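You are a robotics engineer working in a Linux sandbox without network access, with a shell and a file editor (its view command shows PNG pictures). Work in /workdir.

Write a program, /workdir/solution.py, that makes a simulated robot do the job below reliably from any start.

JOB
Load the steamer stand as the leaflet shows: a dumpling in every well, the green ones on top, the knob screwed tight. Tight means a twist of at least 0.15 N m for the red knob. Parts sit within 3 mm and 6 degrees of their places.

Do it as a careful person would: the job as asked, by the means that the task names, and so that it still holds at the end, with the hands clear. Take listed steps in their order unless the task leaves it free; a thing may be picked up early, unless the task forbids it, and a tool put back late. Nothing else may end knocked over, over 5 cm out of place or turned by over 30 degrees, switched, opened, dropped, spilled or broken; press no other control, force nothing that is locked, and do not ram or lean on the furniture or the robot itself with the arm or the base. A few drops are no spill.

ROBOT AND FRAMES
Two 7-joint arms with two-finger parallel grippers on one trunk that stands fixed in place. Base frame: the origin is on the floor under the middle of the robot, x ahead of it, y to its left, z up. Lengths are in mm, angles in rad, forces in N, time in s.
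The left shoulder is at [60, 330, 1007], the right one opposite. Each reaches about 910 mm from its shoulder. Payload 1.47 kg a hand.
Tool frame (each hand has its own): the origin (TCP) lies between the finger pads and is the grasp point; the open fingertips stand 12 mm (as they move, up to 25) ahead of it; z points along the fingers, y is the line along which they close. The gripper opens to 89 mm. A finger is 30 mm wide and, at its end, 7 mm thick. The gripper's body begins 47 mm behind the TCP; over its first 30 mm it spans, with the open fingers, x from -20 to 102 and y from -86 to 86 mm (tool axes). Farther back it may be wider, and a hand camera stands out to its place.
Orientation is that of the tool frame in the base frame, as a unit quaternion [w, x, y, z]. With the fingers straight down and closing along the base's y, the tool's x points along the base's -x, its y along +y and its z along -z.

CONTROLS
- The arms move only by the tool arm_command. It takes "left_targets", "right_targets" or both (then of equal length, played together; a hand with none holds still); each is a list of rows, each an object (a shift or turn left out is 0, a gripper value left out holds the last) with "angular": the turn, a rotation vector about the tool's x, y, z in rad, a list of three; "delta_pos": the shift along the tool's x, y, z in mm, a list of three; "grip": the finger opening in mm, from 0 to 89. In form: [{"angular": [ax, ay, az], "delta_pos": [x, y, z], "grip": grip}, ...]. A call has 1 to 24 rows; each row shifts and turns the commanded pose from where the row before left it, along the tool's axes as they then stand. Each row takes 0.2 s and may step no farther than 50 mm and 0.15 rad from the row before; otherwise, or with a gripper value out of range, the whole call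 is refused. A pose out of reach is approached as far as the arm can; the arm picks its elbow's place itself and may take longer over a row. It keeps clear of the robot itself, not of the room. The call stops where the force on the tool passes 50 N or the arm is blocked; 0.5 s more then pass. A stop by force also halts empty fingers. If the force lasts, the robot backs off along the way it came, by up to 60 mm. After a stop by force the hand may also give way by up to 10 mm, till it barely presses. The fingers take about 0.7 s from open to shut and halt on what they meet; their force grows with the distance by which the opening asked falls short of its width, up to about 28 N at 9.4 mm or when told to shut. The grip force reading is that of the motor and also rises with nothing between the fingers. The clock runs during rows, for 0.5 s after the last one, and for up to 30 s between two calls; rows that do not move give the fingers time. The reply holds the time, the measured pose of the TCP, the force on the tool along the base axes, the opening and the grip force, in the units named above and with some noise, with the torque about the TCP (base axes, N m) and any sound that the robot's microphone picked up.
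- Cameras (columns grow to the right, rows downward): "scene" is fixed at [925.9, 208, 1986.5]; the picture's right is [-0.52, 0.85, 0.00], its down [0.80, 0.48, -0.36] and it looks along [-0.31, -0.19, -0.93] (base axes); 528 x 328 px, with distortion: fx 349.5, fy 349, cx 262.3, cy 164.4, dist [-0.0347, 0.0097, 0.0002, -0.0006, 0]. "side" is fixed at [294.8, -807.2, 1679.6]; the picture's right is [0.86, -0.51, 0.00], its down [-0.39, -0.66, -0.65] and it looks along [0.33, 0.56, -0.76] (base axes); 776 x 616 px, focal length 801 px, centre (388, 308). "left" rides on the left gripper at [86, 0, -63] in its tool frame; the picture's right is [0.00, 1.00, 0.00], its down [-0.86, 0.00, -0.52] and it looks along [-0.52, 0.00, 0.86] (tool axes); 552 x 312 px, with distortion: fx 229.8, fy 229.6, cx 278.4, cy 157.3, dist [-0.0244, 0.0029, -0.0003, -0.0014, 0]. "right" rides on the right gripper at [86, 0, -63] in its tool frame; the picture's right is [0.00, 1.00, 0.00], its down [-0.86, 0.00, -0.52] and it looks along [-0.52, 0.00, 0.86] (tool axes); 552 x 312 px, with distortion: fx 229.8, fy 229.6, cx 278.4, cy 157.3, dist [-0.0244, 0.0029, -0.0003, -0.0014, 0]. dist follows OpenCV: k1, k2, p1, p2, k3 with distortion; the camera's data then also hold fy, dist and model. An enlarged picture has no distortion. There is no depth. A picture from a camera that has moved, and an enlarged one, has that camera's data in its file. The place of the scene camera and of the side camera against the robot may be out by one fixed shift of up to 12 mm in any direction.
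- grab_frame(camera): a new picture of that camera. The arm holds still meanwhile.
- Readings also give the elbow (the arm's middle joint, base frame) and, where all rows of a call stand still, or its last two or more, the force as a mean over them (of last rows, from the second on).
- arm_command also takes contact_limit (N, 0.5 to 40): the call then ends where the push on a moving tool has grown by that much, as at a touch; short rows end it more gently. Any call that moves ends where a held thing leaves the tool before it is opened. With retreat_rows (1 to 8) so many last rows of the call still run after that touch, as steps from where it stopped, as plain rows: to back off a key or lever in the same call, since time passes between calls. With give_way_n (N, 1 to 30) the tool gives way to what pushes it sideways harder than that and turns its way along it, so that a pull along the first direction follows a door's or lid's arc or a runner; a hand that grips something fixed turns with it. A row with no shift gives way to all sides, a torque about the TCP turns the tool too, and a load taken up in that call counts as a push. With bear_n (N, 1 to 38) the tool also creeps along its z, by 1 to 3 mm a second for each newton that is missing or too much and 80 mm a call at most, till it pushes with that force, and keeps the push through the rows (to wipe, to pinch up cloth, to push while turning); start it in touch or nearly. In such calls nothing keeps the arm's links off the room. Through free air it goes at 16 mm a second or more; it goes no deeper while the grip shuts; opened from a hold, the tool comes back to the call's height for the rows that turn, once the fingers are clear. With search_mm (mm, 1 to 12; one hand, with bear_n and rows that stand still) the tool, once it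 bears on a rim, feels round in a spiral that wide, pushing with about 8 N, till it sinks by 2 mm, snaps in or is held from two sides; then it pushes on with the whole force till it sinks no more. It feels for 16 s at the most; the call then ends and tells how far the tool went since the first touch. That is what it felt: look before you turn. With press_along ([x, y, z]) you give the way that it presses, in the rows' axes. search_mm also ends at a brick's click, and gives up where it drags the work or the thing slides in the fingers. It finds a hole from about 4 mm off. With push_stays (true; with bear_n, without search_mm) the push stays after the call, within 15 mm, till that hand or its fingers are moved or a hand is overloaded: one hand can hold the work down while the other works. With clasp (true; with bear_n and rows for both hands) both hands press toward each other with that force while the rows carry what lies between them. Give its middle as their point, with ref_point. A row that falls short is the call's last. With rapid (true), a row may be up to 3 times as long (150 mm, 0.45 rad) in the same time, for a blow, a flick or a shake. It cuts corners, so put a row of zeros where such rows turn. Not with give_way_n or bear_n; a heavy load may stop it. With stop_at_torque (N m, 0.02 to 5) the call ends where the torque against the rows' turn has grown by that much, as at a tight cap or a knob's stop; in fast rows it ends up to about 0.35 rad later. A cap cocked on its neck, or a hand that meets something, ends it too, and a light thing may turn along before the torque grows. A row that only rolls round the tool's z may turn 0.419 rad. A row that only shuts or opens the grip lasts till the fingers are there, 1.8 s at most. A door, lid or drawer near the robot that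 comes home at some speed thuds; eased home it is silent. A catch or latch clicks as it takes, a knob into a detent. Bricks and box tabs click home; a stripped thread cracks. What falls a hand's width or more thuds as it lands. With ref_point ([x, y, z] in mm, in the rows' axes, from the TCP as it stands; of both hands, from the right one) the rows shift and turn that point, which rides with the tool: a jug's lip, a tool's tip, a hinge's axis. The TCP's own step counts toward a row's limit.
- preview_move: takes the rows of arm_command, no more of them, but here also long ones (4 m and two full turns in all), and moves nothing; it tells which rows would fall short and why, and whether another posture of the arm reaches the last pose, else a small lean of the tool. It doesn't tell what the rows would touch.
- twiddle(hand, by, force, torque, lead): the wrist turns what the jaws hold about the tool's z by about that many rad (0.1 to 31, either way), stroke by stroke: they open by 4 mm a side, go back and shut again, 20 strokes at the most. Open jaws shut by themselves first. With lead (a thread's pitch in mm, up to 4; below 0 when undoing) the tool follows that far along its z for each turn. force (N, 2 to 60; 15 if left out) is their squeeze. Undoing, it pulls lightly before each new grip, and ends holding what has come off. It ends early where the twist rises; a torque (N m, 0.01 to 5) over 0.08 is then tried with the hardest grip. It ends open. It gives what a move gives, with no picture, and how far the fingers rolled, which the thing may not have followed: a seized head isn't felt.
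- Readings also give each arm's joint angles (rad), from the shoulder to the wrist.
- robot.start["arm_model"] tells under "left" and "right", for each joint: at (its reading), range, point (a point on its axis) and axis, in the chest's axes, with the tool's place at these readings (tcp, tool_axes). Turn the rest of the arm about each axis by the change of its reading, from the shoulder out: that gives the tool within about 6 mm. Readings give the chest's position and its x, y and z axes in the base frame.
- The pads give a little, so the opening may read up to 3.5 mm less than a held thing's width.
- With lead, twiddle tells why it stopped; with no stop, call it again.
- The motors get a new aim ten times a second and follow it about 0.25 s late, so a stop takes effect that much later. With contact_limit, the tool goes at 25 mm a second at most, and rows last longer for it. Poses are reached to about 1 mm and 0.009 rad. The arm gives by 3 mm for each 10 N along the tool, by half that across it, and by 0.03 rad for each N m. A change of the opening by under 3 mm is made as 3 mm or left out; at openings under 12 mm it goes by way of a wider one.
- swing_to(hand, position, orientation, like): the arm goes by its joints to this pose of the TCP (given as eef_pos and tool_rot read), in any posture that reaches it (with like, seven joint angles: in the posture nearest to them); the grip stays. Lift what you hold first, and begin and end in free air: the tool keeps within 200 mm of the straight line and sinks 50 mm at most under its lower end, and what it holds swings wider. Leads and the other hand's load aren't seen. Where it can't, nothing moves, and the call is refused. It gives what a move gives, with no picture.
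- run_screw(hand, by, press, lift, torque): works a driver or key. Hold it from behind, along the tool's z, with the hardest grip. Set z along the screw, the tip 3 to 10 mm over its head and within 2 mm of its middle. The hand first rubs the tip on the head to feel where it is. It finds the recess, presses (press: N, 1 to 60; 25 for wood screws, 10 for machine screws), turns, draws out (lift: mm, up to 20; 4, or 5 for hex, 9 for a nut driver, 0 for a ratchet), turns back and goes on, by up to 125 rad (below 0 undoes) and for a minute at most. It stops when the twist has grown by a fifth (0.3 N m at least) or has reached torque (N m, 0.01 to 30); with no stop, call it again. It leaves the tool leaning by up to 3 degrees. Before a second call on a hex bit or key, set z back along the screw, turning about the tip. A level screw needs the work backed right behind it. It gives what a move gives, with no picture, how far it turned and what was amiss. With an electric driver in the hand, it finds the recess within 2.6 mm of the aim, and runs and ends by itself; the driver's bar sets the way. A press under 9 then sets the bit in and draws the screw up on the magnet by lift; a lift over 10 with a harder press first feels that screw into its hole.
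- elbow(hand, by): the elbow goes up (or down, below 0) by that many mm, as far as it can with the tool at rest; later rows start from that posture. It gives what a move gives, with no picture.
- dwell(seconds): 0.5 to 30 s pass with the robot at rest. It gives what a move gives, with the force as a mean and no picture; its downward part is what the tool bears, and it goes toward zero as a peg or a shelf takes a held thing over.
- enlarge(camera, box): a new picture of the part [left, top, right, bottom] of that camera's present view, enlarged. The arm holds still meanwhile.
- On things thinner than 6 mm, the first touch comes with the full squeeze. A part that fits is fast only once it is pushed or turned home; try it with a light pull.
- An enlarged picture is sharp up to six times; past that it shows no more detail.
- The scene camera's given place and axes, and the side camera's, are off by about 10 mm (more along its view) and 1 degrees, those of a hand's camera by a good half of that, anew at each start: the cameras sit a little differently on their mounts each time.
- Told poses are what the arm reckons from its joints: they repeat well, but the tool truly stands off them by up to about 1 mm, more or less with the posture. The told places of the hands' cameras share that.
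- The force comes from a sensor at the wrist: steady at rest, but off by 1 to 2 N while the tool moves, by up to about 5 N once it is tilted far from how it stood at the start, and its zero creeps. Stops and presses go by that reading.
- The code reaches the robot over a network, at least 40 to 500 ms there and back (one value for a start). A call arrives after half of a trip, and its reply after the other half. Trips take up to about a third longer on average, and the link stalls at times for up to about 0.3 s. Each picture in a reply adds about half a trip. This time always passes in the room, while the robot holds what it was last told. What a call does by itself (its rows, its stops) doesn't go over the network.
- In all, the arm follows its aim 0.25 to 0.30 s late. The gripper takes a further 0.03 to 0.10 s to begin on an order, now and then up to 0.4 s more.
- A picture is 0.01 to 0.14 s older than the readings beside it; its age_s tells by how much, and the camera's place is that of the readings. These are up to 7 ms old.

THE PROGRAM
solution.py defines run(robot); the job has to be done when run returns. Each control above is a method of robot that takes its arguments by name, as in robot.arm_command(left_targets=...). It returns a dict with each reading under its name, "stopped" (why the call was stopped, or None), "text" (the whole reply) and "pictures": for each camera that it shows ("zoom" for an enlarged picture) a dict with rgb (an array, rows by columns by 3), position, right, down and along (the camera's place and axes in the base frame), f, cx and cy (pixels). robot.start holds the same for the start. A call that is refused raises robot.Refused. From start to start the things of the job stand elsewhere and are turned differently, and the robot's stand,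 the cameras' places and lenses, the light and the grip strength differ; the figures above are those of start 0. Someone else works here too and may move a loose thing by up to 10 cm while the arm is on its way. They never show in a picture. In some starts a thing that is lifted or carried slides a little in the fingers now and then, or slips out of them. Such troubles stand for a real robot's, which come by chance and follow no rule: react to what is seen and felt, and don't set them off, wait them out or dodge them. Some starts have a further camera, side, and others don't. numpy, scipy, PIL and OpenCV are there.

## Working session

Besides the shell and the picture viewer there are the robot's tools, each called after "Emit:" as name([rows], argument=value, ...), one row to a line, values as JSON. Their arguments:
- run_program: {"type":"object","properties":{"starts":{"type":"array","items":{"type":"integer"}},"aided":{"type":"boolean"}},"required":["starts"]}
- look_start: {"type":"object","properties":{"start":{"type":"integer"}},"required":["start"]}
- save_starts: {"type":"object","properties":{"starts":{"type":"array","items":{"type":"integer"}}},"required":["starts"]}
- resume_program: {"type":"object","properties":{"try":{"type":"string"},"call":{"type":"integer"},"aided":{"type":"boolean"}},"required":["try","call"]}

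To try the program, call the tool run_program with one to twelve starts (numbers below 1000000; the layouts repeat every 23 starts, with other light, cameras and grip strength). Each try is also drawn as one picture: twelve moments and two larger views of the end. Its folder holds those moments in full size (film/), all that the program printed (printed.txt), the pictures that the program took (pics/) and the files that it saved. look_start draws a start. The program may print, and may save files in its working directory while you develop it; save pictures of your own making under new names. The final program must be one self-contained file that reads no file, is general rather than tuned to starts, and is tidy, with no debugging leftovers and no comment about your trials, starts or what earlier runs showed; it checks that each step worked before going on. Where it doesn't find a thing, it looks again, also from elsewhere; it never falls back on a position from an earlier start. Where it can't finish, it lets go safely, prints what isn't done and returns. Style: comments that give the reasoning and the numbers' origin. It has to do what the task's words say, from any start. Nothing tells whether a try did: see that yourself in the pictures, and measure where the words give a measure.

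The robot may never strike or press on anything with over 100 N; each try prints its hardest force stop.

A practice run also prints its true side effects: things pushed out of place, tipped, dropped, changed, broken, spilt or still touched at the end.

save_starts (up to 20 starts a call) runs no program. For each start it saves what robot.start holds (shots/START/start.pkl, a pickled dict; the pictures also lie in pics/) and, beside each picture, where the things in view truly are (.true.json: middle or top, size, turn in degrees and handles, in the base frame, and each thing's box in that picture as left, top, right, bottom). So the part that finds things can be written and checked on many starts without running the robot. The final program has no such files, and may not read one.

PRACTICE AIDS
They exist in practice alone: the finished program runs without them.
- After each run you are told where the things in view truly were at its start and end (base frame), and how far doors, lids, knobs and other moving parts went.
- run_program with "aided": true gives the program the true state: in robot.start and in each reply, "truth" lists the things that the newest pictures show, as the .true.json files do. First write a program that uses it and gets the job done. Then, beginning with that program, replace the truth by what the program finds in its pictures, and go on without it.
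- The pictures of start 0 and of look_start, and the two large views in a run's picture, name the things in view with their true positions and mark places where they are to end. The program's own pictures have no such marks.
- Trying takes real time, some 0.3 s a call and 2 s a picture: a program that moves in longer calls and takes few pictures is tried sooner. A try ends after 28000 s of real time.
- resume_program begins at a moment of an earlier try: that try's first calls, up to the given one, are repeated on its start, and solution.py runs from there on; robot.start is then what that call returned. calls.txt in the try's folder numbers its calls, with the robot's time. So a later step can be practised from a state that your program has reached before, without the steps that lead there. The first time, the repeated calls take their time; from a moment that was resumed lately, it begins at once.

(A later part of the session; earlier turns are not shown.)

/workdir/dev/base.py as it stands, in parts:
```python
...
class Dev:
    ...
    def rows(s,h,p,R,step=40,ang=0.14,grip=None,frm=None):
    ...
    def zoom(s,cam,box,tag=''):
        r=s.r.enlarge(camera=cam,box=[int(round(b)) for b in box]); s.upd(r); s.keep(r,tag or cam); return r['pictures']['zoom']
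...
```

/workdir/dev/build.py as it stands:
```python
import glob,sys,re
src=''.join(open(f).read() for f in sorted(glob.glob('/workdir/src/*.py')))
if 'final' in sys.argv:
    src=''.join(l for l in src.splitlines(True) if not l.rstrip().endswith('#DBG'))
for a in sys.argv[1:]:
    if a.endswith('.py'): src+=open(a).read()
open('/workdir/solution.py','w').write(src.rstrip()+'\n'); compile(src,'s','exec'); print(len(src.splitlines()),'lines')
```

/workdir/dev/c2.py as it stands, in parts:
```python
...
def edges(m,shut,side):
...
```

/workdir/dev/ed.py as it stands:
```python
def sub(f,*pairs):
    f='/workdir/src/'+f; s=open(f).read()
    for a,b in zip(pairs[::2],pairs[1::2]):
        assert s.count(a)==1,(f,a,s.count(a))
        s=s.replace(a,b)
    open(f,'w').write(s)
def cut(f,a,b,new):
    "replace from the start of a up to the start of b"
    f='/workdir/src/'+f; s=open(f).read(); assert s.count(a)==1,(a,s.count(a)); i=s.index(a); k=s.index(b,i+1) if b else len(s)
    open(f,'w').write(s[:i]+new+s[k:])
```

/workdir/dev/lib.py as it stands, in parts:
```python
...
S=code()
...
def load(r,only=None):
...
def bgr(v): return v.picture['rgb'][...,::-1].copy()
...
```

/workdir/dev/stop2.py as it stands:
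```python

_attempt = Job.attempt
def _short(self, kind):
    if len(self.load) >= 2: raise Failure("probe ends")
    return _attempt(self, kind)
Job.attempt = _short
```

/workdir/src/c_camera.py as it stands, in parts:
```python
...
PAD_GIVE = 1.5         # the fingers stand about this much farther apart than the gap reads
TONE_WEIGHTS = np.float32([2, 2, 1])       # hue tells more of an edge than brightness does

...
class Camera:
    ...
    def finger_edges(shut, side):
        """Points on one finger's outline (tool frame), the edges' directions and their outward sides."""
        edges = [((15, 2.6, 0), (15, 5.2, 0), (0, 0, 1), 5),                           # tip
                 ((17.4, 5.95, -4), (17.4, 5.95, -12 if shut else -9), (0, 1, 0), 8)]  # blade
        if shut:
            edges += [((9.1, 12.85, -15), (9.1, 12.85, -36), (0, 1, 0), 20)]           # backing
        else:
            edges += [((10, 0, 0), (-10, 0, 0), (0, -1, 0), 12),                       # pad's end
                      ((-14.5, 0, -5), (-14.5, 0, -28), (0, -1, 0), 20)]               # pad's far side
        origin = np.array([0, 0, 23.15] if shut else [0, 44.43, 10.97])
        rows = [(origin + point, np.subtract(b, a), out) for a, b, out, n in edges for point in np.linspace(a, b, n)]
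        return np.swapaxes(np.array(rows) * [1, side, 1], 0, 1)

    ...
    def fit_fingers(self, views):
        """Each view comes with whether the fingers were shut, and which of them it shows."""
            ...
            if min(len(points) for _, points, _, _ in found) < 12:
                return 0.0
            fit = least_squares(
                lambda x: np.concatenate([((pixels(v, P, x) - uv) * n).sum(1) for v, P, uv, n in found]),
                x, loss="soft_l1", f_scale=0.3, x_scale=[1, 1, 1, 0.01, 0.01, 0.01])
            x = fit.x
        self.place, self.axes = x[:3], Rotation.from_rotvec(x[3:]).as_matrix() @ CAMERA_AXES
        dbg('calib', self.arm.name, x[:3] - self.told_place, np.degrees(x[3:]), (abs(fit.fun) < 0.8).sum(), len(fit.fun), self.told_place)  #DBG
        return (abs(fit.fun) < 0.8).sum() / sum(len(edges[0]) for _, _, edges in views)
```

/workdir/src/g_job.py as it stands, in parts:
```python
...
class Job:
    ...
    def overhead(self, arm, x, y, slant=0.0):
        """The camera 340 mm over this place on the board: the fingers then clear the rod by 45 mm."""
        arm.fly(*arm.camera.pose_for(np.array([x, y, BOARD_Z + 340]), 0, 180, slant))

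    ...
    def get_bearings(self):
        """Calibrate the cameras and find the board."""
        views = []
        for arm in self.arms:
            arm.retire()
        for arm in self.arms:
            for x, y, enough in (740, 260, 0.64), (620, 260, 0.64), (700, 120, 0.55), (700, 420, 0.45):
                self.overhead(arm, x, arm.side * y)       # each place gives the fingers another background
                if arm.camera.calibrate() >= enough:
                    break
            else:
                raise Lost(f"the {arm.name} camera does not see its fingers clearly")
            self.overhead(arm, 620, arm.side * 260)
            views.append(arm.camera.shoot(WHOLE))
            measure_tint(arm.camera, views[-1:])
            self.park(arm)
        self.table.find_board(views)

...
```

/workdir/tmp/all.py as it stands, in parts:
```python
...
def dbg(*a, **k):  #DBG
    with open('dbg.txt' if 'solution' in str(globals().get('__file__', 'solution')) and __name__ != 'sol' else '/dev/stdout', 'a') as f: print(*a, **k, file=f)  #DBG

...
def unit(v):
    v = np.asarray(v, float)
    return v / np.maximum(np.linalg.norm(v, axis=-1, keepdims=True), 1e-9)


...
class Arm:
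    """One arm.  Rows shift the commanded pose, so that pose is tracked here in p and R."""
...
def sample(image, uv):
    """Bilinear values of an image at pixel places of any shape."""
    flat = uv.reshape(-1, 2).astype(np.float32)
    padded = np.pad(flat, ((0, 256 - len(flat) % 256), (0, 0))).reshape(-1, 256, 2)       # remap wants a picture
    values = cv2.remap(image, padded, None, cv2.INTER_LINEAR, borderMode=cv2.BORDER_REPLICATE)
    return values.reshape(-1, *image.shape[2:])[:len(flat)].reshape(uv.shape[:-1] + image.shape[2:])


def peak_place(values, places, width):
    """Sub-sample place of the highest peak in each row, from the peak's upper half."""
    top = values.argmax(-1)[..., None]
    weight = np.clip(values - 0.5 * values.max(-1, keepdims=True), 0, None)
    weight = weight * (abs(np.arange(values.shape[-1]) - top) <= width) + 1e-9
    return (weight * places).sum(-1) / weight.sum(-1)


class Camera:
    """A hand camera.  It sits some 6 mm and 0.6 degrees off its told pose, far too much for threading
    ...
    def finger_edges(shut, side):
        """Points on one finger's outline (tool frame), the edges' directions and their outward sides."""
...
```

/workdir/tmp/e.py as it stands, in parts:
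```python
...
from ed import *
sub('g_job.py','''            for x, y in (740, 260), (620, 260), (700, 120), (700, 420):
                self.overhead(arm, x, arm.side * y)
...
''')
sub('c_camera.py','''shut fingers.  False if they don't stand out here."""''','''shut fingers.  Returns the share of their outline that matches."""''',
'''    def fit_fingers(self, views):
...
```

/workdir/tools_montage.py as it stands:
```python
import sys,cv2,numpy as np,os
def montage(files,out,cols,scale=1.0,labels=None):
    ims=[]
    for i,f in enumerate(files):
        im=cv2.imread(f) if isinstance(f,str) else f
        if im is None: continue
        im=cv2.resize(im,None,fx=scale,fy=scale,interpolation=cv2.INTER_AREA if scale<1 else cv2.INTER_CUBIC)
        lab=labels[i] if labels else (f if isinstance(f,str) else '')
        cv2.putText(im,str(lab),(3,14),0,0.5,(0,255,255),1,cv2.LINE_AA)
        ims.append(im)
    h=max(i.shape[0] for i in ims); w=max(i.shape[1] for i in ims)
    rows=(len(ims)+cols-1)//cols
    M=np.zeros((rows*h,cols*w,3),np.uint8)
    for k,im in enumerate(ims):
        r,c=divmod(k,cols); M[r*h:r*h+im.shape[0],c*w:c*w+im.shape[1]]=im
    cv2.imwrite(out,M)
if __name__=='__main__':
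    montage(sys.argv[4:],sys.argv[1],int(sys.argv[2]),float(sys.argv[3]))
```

Emit:
run_program(starts=[185,190], aided=true)

```text
start 185: the program ran to its end; ended at 343 s after 216 calls; force stops 0; side effects: none; picture: runs/045_start185/film.png
truly, at the start (base frame, mm): steamer stand middle [578.0, 90.0, 853.0], turned -90.0 degrees; short spacer middle [453.0, 41.0, 780.0], turned -97.0 degrees; steamer plate middle [624.0, 622.0, 777.0], turned -29.0 degrees; wheat dumpling middle [693.0, -170.0, 779.0], turned 88.0 degrees; wheat dumpling middle [559.0, -241.0, 783.0], turned 71.0 degrees; wheat dumpling middle [473.0, 102.0, 783.0], turned 32.0 degrees; wheat dumpling middle [647.0, -347.0, 783.0], turned -16.0 degrees; long spacer middle [577.0, -184.0, 788.0], turned 46.0 degrees; steamer plate middle [516.0, 402.0, 777.0], turned -70.0 degrees; wheat dumpling middle [557.0, -308.0, 783.0], turned 71.0 degrees; wheat dumpling middle [491.0, -215.0, 783.0], turned 178.0 degrees; wheat dumpling middle [629.0, -237.0, 783.0], turned -145.0 degrees; wheat dumpling middle [559.0, -96.0, 783.0], turned -101.0 degrees; long spacer middle [603.0, -20.0, 788.0], turned -90.0 degrees; steamer plate middle [600.0, 254.0, 777.0], turned -50.0 degrees; spinach dumpling middle [534.0, -427.0, 774.0], turned 57.0 degrees
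truly, at the end (base frame, mm): steamer stand middle [578.0, 88.0, 853.0], turned -90.0 degrees; short spacer middle [578.0, 88.0, 792.0], turned -82.0 degrees; steamer plate middle [624.0, 622.0, 777.0], turned -29.0 degrees; wheat dumpling middle [693.0, -170.0, 779.0], turned 88.0 degrees; wheat dumpling middle [559.0, -241.0, 783.0], turned 71.0 degrees; wheat dumpling middle [473.0, 102.0, 783.0], turned 32.0 degrees; wheat dumpling middle [647.0, -347.0, 783.0], turned -16.0 degrees; long spacer middle [577.0, -184.0, 788.0], turned 46.0 degrees; steamer plate middle [516.0, 402.0, 777.0], turned -70.0 degrees; wheat dumpling middle [557.0, -308.0, 783.0], turned 71.0 degrees; wheat dumpling middle [491.0, -215.0, 783.0], turned 178.0 degrees; wheat dumpling middle [629.0, -237.0, 783.0], turned -145.0 degrees; wheat dumpling middle [559.0, -96.0, 783.0], turned -101.0 degrees; long spacer middle [603.0, -20.0, 788.0], turned -90.0 degrees; steamer plate middle [578.0, 87.0, 811.0], turned -90.0 degrees; spinach dumpling middle [534.0, -427.0, 774.0], turned 57.0 degrees
Not finished: probe ends.
Still to go on: wheat dumpling, wheat dumpling, wheat dumpling, wheat dumpling, long spacer, plate, wheat dumpling, wheat dumpling, wheat dumpling, wheat dumpling, long spacer, plate, green dumpling, green dumpling, green dumpling, green dumpling, short spacer, knob.
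real 348

start 190: the program ran to its end; ended at 254 s after 154 calls; force stops 0; side effects: none; picture: runs/045_start190/film.png
truly, at the start (base frame, mm): steamer stand middle [628.0, 40.0, 853.0], turned -90.0 degrees; short spacer middle [497.0, 27.0, 780.0], turned 163.0 degrees; steamer plate middle [599.0, 562.0, 777.0], turned 26.0 degrees; wheat dumpling middle [680.0, -151.0, 783.0], turned 73.0 degrees; wheat dumpling middle [588.0, -285.0, 783.0], turned -86.0 degrees; wheat dumpling middle [614.0, -132.0, 783.0], turned 167.0 degrees; wheat dumpling middle [522.0, -55.0, 783.0], turned 119.0 degrees; long spacer middle [578.0, -78.0, 788.0], turned 113.0 degrees; steamer plate middle [566.0, 352.0, 777.0], turned -70.0 degrees; wheat dumpling middle [729.0, -382.0, 783.0], turned -3.0 degrees; wheat dumpling middle [527.0, -201.0, 783.0], turned 119.0 degrees; wheat dumpling middle [658.0, -226.0, 783.0], turned 72.0 degrees; wheat dumpling middle [724.0, -222.0, 783.0], turned 55.0 degrees; long spacer middle [543.0, -136.0, 788.0], turned 43.0 degrees; steamer plate middle [650.0, 204.0, 777.0], turned -50.0 degrees; spinach dumpling middle [502.0, -285.0, 783.0], turned -15.0 degrees
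truly, at the end (base frame, mm): steamer stand middle [627.0, 38.0, 853.0], turned -90.0 degrees; short spacer middle [627.0, 39.0, 792.0], turned 161.0 degrees; steamer plate middle [599.0, 562.0, 777.0], turned 26.0 degrees; wheat dumpling middle [680.0, -151.0, 783.0], turned 73.0 degrees; wheat dumpling middle [588.0, -285.0, 783.0], turned -86.0 degrees; wheat dumpling middle [614.0, -132.0, 783.0], turned 167.0 degrees; wheat dumpling middle [522.0, -55.0, 783.0], turned 119.0 degrees; long spacer middle [578.0, -78.0, 788.0], turned 113.0 degrees; steamer plate middle [566.0, 352.0, 777.0], turned -70.0 degrees; wheat dumpling middle [729.0, -382.0, 783.0], turned -3.0 degrees; wheat dumpling middle [527.0, -201.0, 783.0], turned 119.0 degrees; wheat dumpling middle [658.0, -226.0, 783.0], turned 72.0 degrees; wheat dumpling middle [724.0, -222.0, 783.0], turned 55.0 degrees; long spacer middle [543.0, -136.0, 788.0], turned 43.0 degrees; steamer plate middle [627.0, 39.0, 811.0], turned -90.0 degrees; spinach dumpling middle [502.0, -285.0, 783.0], turned -15.0 degrees
Not finished: probe ends.
Still to go on: wheat dumpling, wheat dumpling, wheat dumpling, wheat dumpling, long spacer, plate, wheat dumpling, wheat dumpling, wheat dumpling, wheat dumpling, long spacer, plate, green dumpling, green dumpling, green dumpling, green dumpling, short spacer, knob.
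real 222
```

```bash
cd /workdir && cp tmp/final_v1.py solution.py; for s in 185 190; do echo == $s; grep -v "settle\|   !! " runs/045_start$s/dbg.txt | cut -c1-170 | head -62; done
```

```text
== 185
calib left [ 9.16 -2.28 -0.24] [-0.11 -0.77 -0.42] 124 135 [ 86.25  -0.1  -63.47]
calib right [ 7.42 -3.37  5.47] [-0.19 -0.01  0.29] 96 114 [ 86.13  -0.06 -63.22]
calib right [ 7.19 -3.34  6.27] [-0.13 -0.36  0.31] 96 109 [ 86.3    0.04 -63.11]
calib right [ 7.73 -3.2   6.76] [-0.12 -0.6   0.3 ] 102 122 [ 86.14  -0.1  -63.42]
survey [577.22  90.01 775.  ] 20 [('wheat', [0.97, 0.97, 0.94, 0.93, 0.92, 0.91, 0.86, 0.82, 0.55]), ('green', [0.92, 0.87, 0.81, 0.78]), ('short', [0.98, 0.82]), ('long 
1 short spacer left [452.  41. 780.] tilt 0 pitch 40 [ 5.  0. 25.] ('final', np.float64(794.0), 0) mark -2.1 clock 94.7
  hover [ 0.27 -1.29 -0.03] 0.99 <[-0.51 -1.07 -0.03] 0 -97.0>
  grip 19.6 27.9 err [ 0.34  0.45 -0.23]
  rim [-1.27 -7.13  0.02] 0.92 <[ -2.05  -7.12 -77.98] 0 -90.0>
  rod [ 0.24  1.49 -0.  ] 0.72 [576.2   84.36 932.  ]
  held [ 4.25 -0.13 24.56] moved [ 0.4  -0.13  0.18] turn [ 0.68 -0.18 -0.58] 0.99 19.6 <[-0.06 -0.84 -0.61] 0 -97.0>
  enter [0. 0.] False [ 0.17  0.01 -0.67] [-0.5 -0.5  0.1] [-0.3  0. ]
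  enter [1.5 0. ] False [ 1.77  0.31 -0.97] [-0.4 -0.2  0.7] [-0.2  0.3]
  enter [0.75 1.3 ] False [ 1.27  1.61 -1.07] [-0.5 -0.4  0.3] [-0.2  0.2]
  enter [-0.75  1.3 ] False [-0.63  1.01 -1.07] [-0.4 -0.7  0.6] [0.  0.1]
  enter [-1.5  0. ] False [-0.93  0.41 -0.97] [-0.4 -0.5  0.3] [-0.1  0.4]
  enter [-0.75 -1.3 ] False [-0.33 -1.49 -1.17] [-0.6 -0.8  0.7] [-0.3 -0.1]
  enter [ 0.75 -1.3 ] False [ 0.97 -1.19 -1.07] [-0.8 -0.5  0.6] [-0.5  0.1]
  enter [3. 0.] False [ 3.37  0.21 -1.17] [-0.3 -0.7  0.7] [ 0.2 -0.1]
  enter [2.3  1.93] False [ 2.17  2.61 -2.57] [-0.5 -0.8  0. ] [-0.1  0.2]
  enter [0.52 2.95] True [ 1.77  3.61 -9.97] [-0.8  1.4  0.1] [-0.5  2. ]
  down [0.87 2.91 0.43] [-0.5 -0.6  0. ]
  seated [ 0.04  0.25 -2.34] 0.82 tilt 0.0 yaw 45.0 <[-1.77 -3.39 -2.34] 0 -82.0>
2 plate left [596. 255. 775.] tilt 0 pitch 0 [  0.  -72.   24.6] ('final', np.float64(811.5), 0) mark -0.6 clock 281.0
  hover [3.35 1.23 1.76] 24 <[-1.12  1.89 -0.06] 0 -50.0>
  grip 6.3 28.2 err [ 0.55 -0.61  0.14]
  rim [ 1.56  8.3  -0.05] 0.99 <[ -0.24   4.67 -78.05] 0 -90.0>
  rod [ 0.36 -3.5  -0.  ] 0.8 [578.11  89.17 932.  ]
  held [ -0.64 -69.3   29.06] moved [0.23 2.47 7.12] turn [-6.27 -0.01 -0.14] 24 5.9 <[ 0.77  1.49 -0.26] 7 -89.0>
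  held [ -0.39 -69.32  29.02] moved [ 0.26 -0.02 -0.03] turn [-0.18 -0.01 -0.  ] 24 5.9 <[ 0.91  1.09 -0.9 ] 1 -90.0>
  enter [0. 0.] True [  0.8    0.06 -10.4 ] [-0.7  0.  -1.7] [-0.3  0.1]
  down [ 0.2  -0.74  1.6 ] [-0.6 -0.3 -1.4]
  seated [-0.19  0.43 -0.34] 18 tilt 1.1 yaw 45.0 <[-0.08  2.6   0.16] 0 -90.0>
== 190
calib left [ 6.53 -3.52 -5.8 ] [-0.38  0.05 -0.08] 147 153 [ 86.16  -0.57 -63.08]
calib right [ 2.14 -6.52 -4.82] [ 0.38  0.39 -0.52] 137 147 [ 85.73  -0.16 -62.76]
survey [628.99  39.86 775.  ] 20 [('wheat', [1.0, 0.93, 0.93, 0.92, 0.89, 0.88, 0.86, 0.77, 0.34]), ('green', [0.97, 0.92, 0.92, 0.75]), ('short', [0.94, 0.93]), ('long '
1 short spacer left [497.  27. 780.] tilt 0 pitch 40 [ 5.  0. 25.] ('final', np.float64(794.0), 0) mark -2.1 clock 87.6
  hover [ 0.34  0.4  -0.02] 0.98 <[ 0.01  0.23 -0.02] 0 163.0>
  grip 19.9 27.6 err [-0.48  0.14 -0.04]
  rim [-0.78  0.05 -0.04] 1.0 <[  0.2   -0.09 -78.04] 0 -90.0>
  rod [-0.01  0.37  0.01] 0.89 [628.19  40.28 932.01]
  held [ 4.6   0.08 23.3 ] moved [ 0.3   0.08 -0.92] turn [ 0.55 -5.26 -0.46] 0.84 19.9 <[0.9 1.  0.9] 0 163.0>
  enter [0. 0.] True [ -0.11  -0.03 -10.77] [0.2 0.6 0.1] [ 0.2 -0.1]
  down [-1.21 -0.33  1.23] [ 0.   0.6 -0.1]
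  seated [-0.55 -0.05  0.72] 0.9 tilt 0.0 yaw 45.0 <[0.64 1.23 0.72] 0 161.0>
2 plate left [650. 204. 778.] tilt 0 pitch 0 [  0.  -72.   24.6] ('final', np.float64(811.5), 0) mark -0.1 clock 197.7
  hover [ 0.11 -0.38  0.13] 24 <[ 0.02 -0.33  1.28] 0 -50.0>
  grip 6.3 27.6 err [0.4  0.6  0.64]
  rim [-1.51 -1.56  0.04] 0.99 <[ -0.32   0.72 -77.96] 0 -90.0>
  rod [ 0.03 -0.48  0.  ] 0.84 [626.7   38.24 932.  ]
  held [  0.28 -68.68  28.63] moved [0.15 2.42 6.17] turn [-5.51  0.01  0.02] 24 6.1 <[-0.78 -0.28  0.27] 6 -90.0>
  held [  0.54 -68.9   29.23] moved [ 0.26 -0.22  0.6 ] turn [-0.36 -0.01  0.  ] 24 6.1 <[-0.47  0.14  0.43] 0 -90.0>
  enter [0. 0.] True [ -0.48   0.15 -10.55] [-0.1  0.4 -1.2] [-0.1 -0.1]
  down [0.42 0.45 1.75] [-0.1  0.6 -1. ]
  seated [0.47 0.83 0.48] 18 tilt 0.2 yaw 44.9 <[0.17 0.08 0.98] 0 -90.0>
```

```bash
cd /workdir && awk '$2>396 && $2<412' runs/044_start185/calls.txt | tr '\n' ';'; echo; cat > dev/z4.py <<'E'
"usage: z4.py run first : draws the fitted finger edges on four calibration pictures"
from lib import *
ims=[];lab=[]
for r,a in zip(sys.argv[1::2],map(int,sys.argv[2::2])):
    V,L=load(r,set(range(a,a+6))); cam=V[a+4].camera
    for v,sides,shut in ((V[a],(-1,1),True),(V[a+1],(-1,),False),(V[a+2],(1,),False)):
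        im=np.clip((bgr(v)/255.)**.6*255,0,255).astype(np.uint8)
        for s in sides:
            d=(S.Camera.finger_edges(shut,s)[0]-cam.place)@cam.axes
            for p in v.centre+v.f*d[:,:2]/d[:,2:]: cv2.circle(im,tuple((p*16).round().astype(int)),12,(0,255,255),-1,cv2.LINE_AA,4)
        ims.append(im); lab.append(f'{r} {v.n}')
montage(ims,'tmp/m1.png',3,1,lab)
E
python3 dev/z4.py 045_start185 0 045_start190 0; grep -h "^calib" runs/03[3-8]*/dbg.txt runs/041*/dbg.txt | sed 's/.*\] \([0-9]* [0-9]*\) \[.*/\1/' | sort -n | awk '{printf "%s/%s ",$1,$2}'
```

```text
250 397.3 s arm_command;251 399.8 s arm_command;252 400.8 s arm_command;253 402.9 s arm_command;254 403.9 s arm_command;255 405.3 s arm_command;256 406.6 s dwell;257 407.8 s arm_command;258 409.2 s arm_command;259 409.6 s enlarge;260 411.1 s arm_command;
107/113 107/123 109/123 116/129 119/120 120/128 121/123 121/123 122/132 123/124 123/124 123/128 123/128 123/128 124/130 125/126 125/127 125/127 125/128 125/128 125/132 126/130 126/130 127/132 127/135 127/138 127/141 127/142 127/143 127/148 128/132 128/140 129/130 130/145 131/141 132/134 132/134 132/134 132/134 132/134 132/138 132/149 133/135 133/145 134/150 136/150 136/153 137/147 137/149 138/143 138/147 138/149 138/149 138/152 139/141 139/142 139/147 139/147 140/145 140/150 140/150 140/151 141/143 141/144 141/145 141/150 141/151 141/151 141/151 141/153 141/153 141/156 141/156 142/143 142/147 142/149 142/151 142/151 142/152 143/149 143/151 144/148 144/148 144/151 145/148 145/150 145/151 145/152 145/153 145/153 146/147 146/149 146/151 146/151 146/151 146/153 146/155 146/156 147/148 147/148 147/150 147/151 147/155 147/155 147/155 148/149 148/151 148/152 148/152 148/152 148/153 148/156 148/156 149/149 149/149 149/153 149/153 149/155 149/155 150/152 150/153 150/155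 150/155 151/154 151/154 151/156 152/153 152/155 152/155 152/156 153/156 153/156 
```

View /workdir/tmp/m1.png

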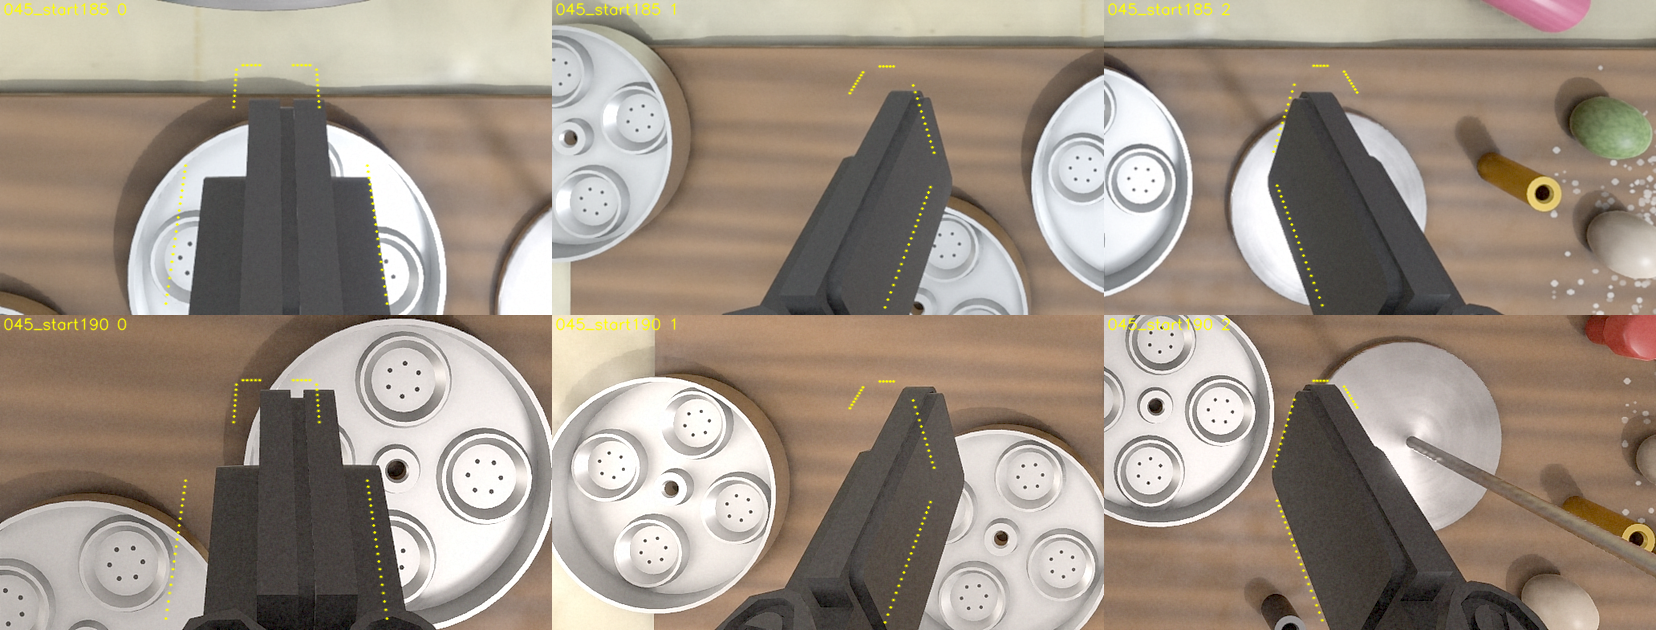

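```bash
cd /workdir && cat > dev/z5.py <<'E'
"residuals of the finger fit by edge"
from lib import *
np.set_printoptions(precision=1,linewidth=220)
def resid(r,a):
    V,L=load(r,set(range(a,a+4))); cam=V[a+3].camera; out=[]
    pix=lambda v,P:(lambda d:v.centre+v.f*d[:,:2]/d[:,2:])((P-cam.place)@cam.axes)
    for v,s,shut in ((V[a],-1,True),(V[a],1,True),(V[a+1],-1,False),(V[a+2],1,False)):
        P,al,o=S.Camera.finger_edges(shut,s); uv=pix(v,P)
        n=S.unit((pix(v,P+.01*al)-uv)[:,::-1]*[1,-1]); n*=np.sign(((pix(v,P+.1*o)-uv)*n).sum(1))[:,None]
        t=np.arange(-4,4.1,.25); pr=S.sample(v.rgb.mean(2),uv[:,None]+t[:,None]*n[:,None]); rise=pr[:,4:]-pr[:,:-4]
        off=np.where(rise.max(1)>4,S.peak_place(rise,t[2:-2],9),np.nan)
        out.append([np.nanmedian(g) if np.isfinite(g).any() else np.nan for g in np.split(off,[5,13] if shut else [5,13,25])])
    return out,[v.meta['gap'] for v in V[a:a+3]]
if __name__=='__main__':
  for r in sys.argv[1:]:
    o,g=resid(r,0); print(r,g,*[np.array(x) for x in o])
E
python3 dev/z5.py 045_start185 045_start190 041_start139 041_start140 041_start144 041_start145; for d in runs/03[3-8]_* runs/041_* runs/045_*; do echo "${d#runs/} $(grep -m1 '^1 short' $d/dbg.txt | awk '{print $4}') $(grep -m1 '^  rim' $d/dbg.txt | sed 's/.*<\[//; s/\].*//')"; done | awk 'NF==5{printf "%.1f ", sqrt($3*$3+$4*$4)}' | tr ' ' '\n' | sort -n | tr '\n' ' '
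```

```text
045_start185 [0.0, 88.8, 88.8] [ 3.3 -0.4 -0.3] [ 3.3 -0.4 -0.2] [-0.5  0.1 -0.1 -0.1] [-0.4 -0.2 -0.2 -0.1]
045_start190 [0.0, 88.8, 88.8] [-0.2  0.2  0.3] [-0.2 -0.   0.3] [0.1 0.7 0.2 0.3] [-0.8  0.4  0.1  0.2]
041_start139 [0.0, 88.9, 88.9] [-0.4  0.   0.1] [-0.2  0.   0. ] [ 0.   0.   0.1 -0. ] [-0.   0.5  0.2  0.1]
041_start140 [0.0, 88.8, 88.8] [ 0.2 -0.3  0.1] [0.2 0.1 0.1] [-0.3 -0.7 -0.2 -0. ] [ 0.2  0.  -0.   0.2]
041_start144 [0.0, 88.7, 88.7] [-1.3  nan -0. ] [ 0.1 -0.2  0. ] [ 0.1  0.1  0.  -0. ] [-0.  0.  0.  0.]
041_start145 [0.0, 88.8, 88.8] [ 0.1  nan -0.4] [ 0.3 -0.3 -0.2] [-0.  -0.2 -0.1 -0.3] [ 0.1 -0.3 -0.2 -0.2]
0.2 0.2 0.3 0.3 0.3 0.3 0.4 0.4 0.5 0.5 0.5 0.5 0.5 0.6 0.6 0.6 0.7 0.7 0.7 0.8 0.8 0.8 0.9 0.9 0.9 0.9 1.0 1.0 1.0 1.0 1.1 1.1 1.1 1.1 1.1 1.1 1.2 1.3 1.3 1.3 1.4 1.5 1.5 1.6 1.6 1.6 1.6 1.6 1.6 1.7 1.8 1.8 1.8 1.8 2.0 2.1 2.3 2.8 2.9 3.1 7.4 
```

```bash
cd /workdir && python3 - <<'E'
import sys; sys.path.insert(0,'dev')
from ed import *
sub('c_camera.py','''        return (abs(fit.fun) < 0.8).sum() / sum(len(edges[0]) for _, _, edges in views)
''','''        matched = np.concatenate([points for _, points, _, _ in found])[abs(fit.fun) < 0.8]
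        # The ten points on the shut tips fix the camera's pitch, and an edge that runs close behind them
        # would spoil it by a degree or so.  So the fit is worth no more than they are.
        tips = (matched[:, 2] == SHUT_TIP).sum()
        self.tips = tips, ((matched[:, 0] == 15) & (matched[:, 2] < 20)).sum(), len(matched); dbg('  tips', self.tips)  #DBG
        return min(len(matched) / sum(len(edges[0]) for _, _, edges in views), 0.2 + tips / 10)
''','''[0, 0, 23.15] if shut else [0, 44.43, 10.97]''','''[0, 0, SHUT_TIP] if shut else [0, 44.43, 10.97]''',
'''TONE_WEIGHTS = np''','''SHUT_TIP = 23.15       # tool z of the shut fingertips' edge that the camera sees
TONE_WEIGHTS = np''')
E
cat > dev/z6.py <<'E'
from lib import *
S.dbg=lambda *a,**k:None
start=pickle.load(open('shots/0/start.pkl','rb')); rows=[]
for d in sorted(glob.glob('runs/03[3-8]_*')+glob.glob('runs/041_*')+glob.glob('runs/045_*')):
    if not os.path.exists(d+'/log.pkl') or not glob.glob(d+'/pics/*zoom.png'): continue
    P=[e[1] for e in pickle.load(open(d+'/log.pkl','rb')) if e[0]=='pic']
    idx=[i for i,e in enumerate(P) if e['by'].endswith('calibrate')]
    V,_=load(d,set(idx))
    for a in idx[::3]:
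        cam=S.Arm(types.SimpleNamespace(start=start),'left').camera; cam.told_place=P[a+1]['told']; cam.tips=(0,0,0)
        q=cam.fit_fingers([(V[a],True,-1),(V[a],True,1),(V[a+1],False,-1),(V[a+2],False,1)])
        rows.append((*map(int,cam.tips),round(float(q),2),d[5:],P[a]['hand']))
print(len(rows),'shut',np.bincount([r[0] for r in rows]),'open',np.bincount([r[1] for r in rows]))
for r in sorted(rows)[:12]: print(r)
print(sorted(rows,key=lambda r:r[1])[:5])
E
python3 dev/z6.py
```

```text
138 shut [ 2  1  0  0  2 12  4  8 11 22 76] open [  0   0   0   1   0   2   1   2   5  11 116]
(0, 10, 124, 0.2, '045_start185', 'left')
(0, 10, 130, 0.2, '036_start9', 'left')
(1, 9, 102, 0.3, '045_start185', 'right')
(4, 10, 127, 0.6, '038_start137', 'right')
(4, 10, 131, 0.6, '041_start156', 'right')
(5, 9, 126, 0.7, '035_start110', 'left')
(5, 9, 139, 0.7, '036_start10', 'left')
(5, 10, 123, 0.7, '035_start110', 'left')
(5, 10, 123, 0.7, '035_start110', 'left')
(5, 10, 123, 0.7, '035_start110', 'left')
(5, 10, 125, 0.7, '035_start110', 'left')
(5, 10, 125, 0.7, '035_start110', 'left')
[(10, 3, 141, 0.9, '038_start120', 'left'), (10, 5, 142, 0.91, '033_start13', 'left'), (10, 5, 127, 0.81, '033_start5', 'left'), (10, 6, 142, 0.91, '038_start128', 'left'), (10, 7, 125, 0.8, '035_start107', 'left')]
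```

```bash
cd /workdir && python3 - <<'E'
import sys; sys.path.insert(0,'dev')
from ed import *
sub('g_job.py','''                self.overhead(arm, x, arm.side * y)       # each place gives the fingers another background
''','''                # Each place gives the fingers another background, and so does each new round.
                self.overhead(arm, x - self.rng.uniform(0, 20), arm.side * y)
''')
E
python3 dev/build.py dev/stop2.py; grep -m2 "^  rim\|^  rod" runs/036_start9/dbg.txt; grep "^calib" runs/036_start9/dbg.txt
```

```text
2242 lines
  rim [0.37 1.23 0.01] 0.99 <[  0.01   1.12 -77.99] 0 -90.0>
  rod [ 0.21 -1.01 -0.01] 0.87 [578.22  -9.89 931.99]
calib left [ 6.02  2.12 -1.96] [-0.1  -0.16 -0.51] 130 145 [ 86.66  -0.33 -63.11]
calib right [-2.41 -0.35 10.43] [ 0.2   0.02 -0.51] 123 124 [ 85.96  -0.23 -63.34]
```

Emit:
run_program(starts=[185,9], aided=true)

```text
start 185: the program ran to its end; ended at 363 s after 225 calls; force stops 0; side effects: none; picture: runs/046_start185/film.png
truly, at the start (base frame, mm): steamer stand middle [578.0, 90.0, 853.0], turned -90.0 degrees; short spacer middle [453.0, 41.0, 780.0], turned -97.0 degrees; steamer plate middle [624.0, 622.0, 777.0], turned -29.0 degrees; wheat dumpling middle [693.0, -170.0, 779.0], turned 88.0 degrees; wheat dumpling middle [559.0, -241.0, 783.0], turned 71.0 degrees; wheat dumpling middle [473.0, 102.0, 783.0], turned 32.0 degrees; wheat dumpling middle [647.0, -347.0, 783.0], turned -16.0 degrees; long spacer middle [577.0, -184.0, 788.0], turned 46.0 degrees; steamer plate middle [516.0, 402.0, 777.0], turned -70.0 degrees; wheat dumpling middle [557.0, -308.0, 783.0], turned 71.0 degrees; wheat dumpling middle [491.0, -215.0, 783.0], turned 178.0 degrees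; wheat dumpling middle [629.0, -237.0, 783.0], turned -145.0 degrees; wheat dumpling middle [559.0, -96.0, 783.0], turned -101.0 degrees; long spacer middle [603.0, -20.0, 788.0], turned -90.0 degrees; steamer plate middle [600.0, 254.0, 777.0], turned -50.0 degrees; spinach dumpling middle [534.0, -427.0, 774.0], turned 57.0 degrees
truly, at the end (base frame, mm): steamer stand middle [578.0, 90.0, 853.0], turned -90.0 degrees; short spacer middle [578.0, 89.0, 792.0], turned -85.0 degrees; steamer plate middle [624.0, 622.0, 777.0], turned -29.0 degrees; wheat dumpling middle [693.0, -170.0, 779.0], turned 88.0 degrees; wheat dumpling middle [559.0, -241.0, 783.0], turned 71.0 degrees; wheat dumpling middle [473.0, 102.0, 783.0], turned 32.0 degrees; wheat dumpling middle [647.0, -347.0, 783.0], turned -16.0 degrees; long spacer middle [577.0, -184.0, 788.0], turned 46.0 degrees; steamer plate middle [516.0, 402.0, 777.0], turned -70.0 degrees; wheat dumpling middle [557.0, -308.0, 783.0], turned 71.0 degrees; wheat dumpling middle [491.0, -215.0, 783.0], turned 178.0 degrees; wheat dumpling middle [629.0, -237.0, 783.0], turned -145.0 degrees; wheat dumpling middle [559.0, -96.0, 783.0], turned -101.0 degrees; long spacer middle [603.0, -20.0, 788.0], turned -90.0 degrees; steamer plate middle [578.0, 90.0, 811.0], turned -90.0 degrees; spinach dumpling middle [534.0, -427.0, 774.0], turned 57.0 degrees
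Step 2: the fingers met something on the way to the plate.
Not finished: probe ends.
Still to go on: wheat dumpling, wheat dumpling, wheat dumpling, wheat dumpling, long spacer, plate, wheat dumpling, wheat dumpling, wheat dumpling, wheat dumpling, long spacer, plate, green dumpling, green dumpling, green dumpling, green dumpling, short spacer, knob.
real 281

start 9: the program ran to its end; ended at 384 s after 215 calls; force stops 0; side effects: none; picture: runs/046_start9/film.png
truly, at the start (base frame, mm): steamer stand middle [578.0, -10.0, 853.0], turned -90.0 degrees; short spacer middle [558.0, -147.0, 780.0], turned 127.0 degrees; steamer plate middle [530.0, 497.0, 777.0], turned 12.0 degrees; wheat dumpling middle [630.0, -201.0, 783.0], turned 73.0 degrees; wheat dumpling middle [591.0, -353.0, 783.0], turned 58.0 degrees; wheat dumpling middle [466.0, -210.0, 783.0], turned -169.0 degrees; wheat dumpling middle [675.0, -266.0, 783.0], turned -49.0 degrees; long spacer middle [480.0, -385.0, 788.0], turned 111.0 degrees; steamer plate middle [516.0, 302.0, 777.0], turned -70.0 degrees; wheat dumpling middle [634.0, -530.0, 774.0], turned -151.0 degrees; wheat dumpling middle [490.0, -270.0, 783.0], turned -154.0 degrees; wheat dumpling middle [459.0, -442.0, 783.0], turned 77.0 degrees; wheat dumpling middle [559.0, -196.0, 783.0], turned -101.0 degrees; long spacer middle [460.0, 3.0, 788.0], turned 32.0 degrees; steamer plate middle [600.0, 154.0, 777.0], turned -50.0 degrees; spinach dumpling middle [461.0, -139.0, 783.0], turned 76.0 degrees
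truly, at the end (base frame, mm): steamer stand middle [578.0, -10.0, 853.0], turned -90.0 degrees; short spacer middle [558.0, -147.0, 780.0], turned 127.0 degrees; steamer plate middle [530.0, 497.0, 777.0], turned 12.0 degrees; wheat dumpling middle [630.0, -201.0, 783.0], turned 73.0 degrees; wheat dumpling middle [591.0, -353.0, 783.0], turned 58.0 degrees; wheat dumpling middle [466.0, -210.0, 783.0], turned -169.0 degrees; wheat dumpling middle [675.0, -266.0, 783.0], turned -49.0 degrees; long spacer middle [480.0, -385.0, 788.0], turned 111.0 degrees; steamer plate middle [516.0, 302.0, 777.0], turned -70.0 degrees; wheat dumpling middle [634.0, -530.0, 774.0], turned -151.0 degrees; wheat dumpling middle [490.0, -270.0, 783.0], turned -154.0 degrees; wheat dumpling middle [459.0, -442.0, 783.0], turned 77.0 degrees; wheat dumpling middle [559.0, -196.0, 783.0], turned -101.0 degrees; long spacer middle [460.0, 3.0, 788.0], turned 32.0 degrees; steamer plate middle [577.0, -9.0, 811.0], turned -90.0 degrees; spinach dumpling middle [461.0, -139.0, 783.0], turned 76.0 degrees
Step 2: a part slipped out of the fingers.
Not finished: probe ends.
Still to go on: wheat dumpling, wheat dumpling, wheat dumpling, wheat dumpling, long spacer, plate, wheat dumpling, wheat dumpling, wheat dumpling, wheat dumpling, long spacer, plate, green dumpling, green dumpling, green dumpling, green dumpling, short spacer, knob.
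real 296
```

```bash
cd /workdir && for s in 185 9; do echo == $s; grep "calib\|tips\|rim\|rod\|enter\|!!!" runs/046_start$s/dbg.txt | cut -c1-110 | head -30; done; python3 dev/build.py final; cp solution.py tmp/final_v2.py; awk 'length > 120' solution.py; grep -c -i -E "dbg|pickle|truth|probe" solution.py; diff tmp/final_v1.py solution.py
```

```text
== 185
calib left [ 7.86 -1.97 -1.92] [-0.1   0.21 -0.43] 136 143 [ 86.5   -0.43 -63.32]
  tips (np.int64(10), np.int64(9), 136)
calib right [ 7.41 -3.22  5.88] [-0.16 -0.12  0.3 ] 94 110 [ 85.94  -0.14 -63.1 ]
  tips (np.int64(7), np.int64(10), 94)
calib right [ 7.87 -3.02  6.71] [-0.12 -0.49  0.31] 101 109 [ 85.73  -0.27 -63.34]
  tips (np.int64(8), np.int64(10), 101)
  rim [ 1.17 -0.22 -0.03] 1.0 <[  0.95  -0.31 -78.03] 0 -90.0>
  rod [-0.3   0.21 -0.02] 0.95 [578.64  89.9  931.98]
  enter [0. 0.] True [ -0.43  -0.06 -10.92] [-0.4 -0.4  1. ] [0.1 0.3]
!!! Step 2: the fingers met something on the way to the plate.
  rim [-0.52  0.39 -0.08] 0.99 <[ -1.03  -0.08 -78.08] 0 -90.0>
  rod [ 0.79  0.02 -0.  ] 0.86 [577.76  89.93 932.  ]
  enter [0. 0.] True [ -0.18  -0.16 -10.82] [-0.4 -0.4 -1.3] [0. 0.]
== 9
calib left [ 6.42  2.15 -1.57] [-0.11 -0.22 -0.53] 135 148 [ 86.33  -0.4  -63.42]
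  tips (np.int64(10), np.int64(10), 135)
calib right [-2.38 -0.78 10.34] [ 0.19  0.09 -0.5 ] 121 123 [ 85.87   0.2  -63.35]
  tips (np.int64(10), np.int64(9), 121)
  rim [-0.26  0.87 -0.02] 1.0 <[ -0.14   0.88 -78.02] 0 -90.0>
  rod [-0.23 -1.82  0.02] 0.85 [577.63 -10.94 932.02]
  enter [0. 0.] True [ -0.43  -0.41 -10.95] [ 0.1  0.2 -0.3] [0.1 0.1]
!!! Step 2: a part slipped out of the fingers.
  rim [-0.47  0.03 -0.01] 0.99 <[ -0.52   0.41 -78.01] 0 -90.0>
  rod [ 0.01 -0.78 -0.  ] 0.82 [577.49 -10.37 932.  ]
  enter [0. 0.] True [  0.02   0.2  -11.93] [ 0.  -0.4 -2.1] [ 0.4 -0.1]
2168 lines
0
369a370
> SHUT_TIP = 23.15       # tool z of the shut fingertips' edge that the camera sees
497c498
<         origin = np.array([0, 0, 23.15] if shut else [0, 44.43, 10.97])
---
>         origin = np.array([0, 0, SHUT_TIP] if shut else [0, 44.43, 10.97])
551c552,556
<         return (abs(fit.fun) < 0.8).sum() / sum(len(edges[0]) for _, _, edges in views)
---
>         matched = np.concatenate([points for _, points, _, _ in found])[abs(fit.fun) < 0.8]
>         # The ten points on the shut tips fix the camera's pitch, and an edge that runs close behind them
>         # would spoil it by a degree or so.  So the fit is worth no more than they are.
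>         tips = (matched[:, 2] == SHUT_TIP).sum()
>         return min(len(matched) / sum(len(edges[0]) for _, _, edges in views), 0.2 + tips / 10)
1464c1469,1470
<                 self.overhead(arm, x, arm.side * y)       # each place gives the fingers another background
---
>                 # Each place gives the fingers another background, and so does each new round.
>                 self.overhead(arm, x - self.rng.uniform(0, 20), arm.side * y)
```

```bash
cd /workdir && cmp solution.py tmp/final_v2.py && echo same && wc -l solution.py && ls runs | tail -8 && grep -n -i -B12 -A12 "met something" runs/046_start185/dbg.txt | cut -c1-220 | head -90
```

```text
same
2168 solution.py
044_start191
044_start192
044_start193
044_start194
045_start185
045_start190
046_start185
046_start9
12-  rim [ 1.17 -0.22 -0.03] 1.0 <[  0.95  -0.31 -78.03] 0 -90.0>
13-  rod [-0.3   0.21 -0.02] 0.95 [578.64  89.9  931.98]
14-  held [ 4.3   0.13 24.51] moved [ 0.03  0.13 -0.21] turn [-0.29 -0.12  0.24] 0.97 19.6 <[0.4  0.25 0.37] 0 -82.0>
15-   settle [-0.53 -0.36 -0.12] 
16-  enter [0. 0.] True [ -0.43  -0.06 -10.92] [-0.4 -0.4  1. ] [0.1 0.3]
17-  down [-0.73 -0.96  2.08] [-0.4 -0.4  1. ]
18-  seated [-0.44 -0.67 -0.45] 0.89 tilt 0.0 yaw 45.0 <[ 1.21  0.23 -0.45] 0 -85.0>
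19-2 plate left [599. 254. 777.] tilt 0 pitch 0 [ 0.  72.  24.6] ('final', np.float64(811.5), 0) mark -0.4 clock 84.8
20-  hover [0.31 0.67 0.01] 24 <[-0.19  0.79  0.02] 0 -50.0>
21-   settle [-0.09  0.24 -1.72] [ 0.21 -0.86  0.48] [-0.19  0.44 -0.22] 
22-   !! left stopped in row 11 (left hand): the force on the tool changed by as much as was asked; the commanded pose now l [] [645.8 200.  810.7] [-0.3  0.4  0.2]
23-   !! left stopped in row 4 (left hand): the force on the tool changed by as much as was asked; the commanded pose now li [] [646.  199.9 810.5] [-0.4  0.1  0.2]
24:!!! Step 2: the fingers met something on the way to the plate.
25-survey [577.5   89.52 775.  ] 20 [('wheat', [0.95, 0.96, 0.96, 0.93, 0.93, 0.91, 0.84, 0.78, 0.65, 0.64]), ('green', [0.95, 0.86, 0.9, 0.82]), ('short', [0.8]), ('long ', [0.93, 0.85]), ('knob', [0.95]), ('plate', [64
26-2 plate left [575. 237. 777.] tilt 0 pitch 0 [ 0.  72.  24.6] ('final', np.float64(811.5), 0) mark -0.1 clock 259.7
27-  hover [ 0.02 -0.12 -0.23] 24 <[-0.92  0.46 -0.03] 0 -50.0>
28-   settle [-0.36 -0.41 -0.02] 
29-  grip 6.3 27.7 err [-0.15 -0.26  0.48]
30-  rim [-0.52  0.39 -0.08] 0.99 <[ -1.03  -0.08 -78.08] 0 -90.0>
31-  rod [ 0.79  0.02 -0.  ] 0.86 [577.76  89.93 932.  ]
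32-  held [-0.47 69.33 29.2 ] moved [-0.81 -2.4   7.02] turn [6.19 0.01 0.03] 24 5.9 <[-0.67  0.33 -0.74] 7 -90.0>
33-   settle [-0.38 -0.26 -0.02] 
34-  held [-0.43 68.88 29.09] moved [ 0.04 -0.44 -0.11] turn [0.15 0.04 0.01] 24 5.9 <[-0.25  0.21 -0.22] 0 -90.0>
35-  enter [0. 0.] True [ -0.18  -0.16 -10.82] [-0.4 -0.4 -1.3] [0. 0.]
36-  down [-0.28  0.64  1.18] [-0.2 -0.4 -1.6]
```

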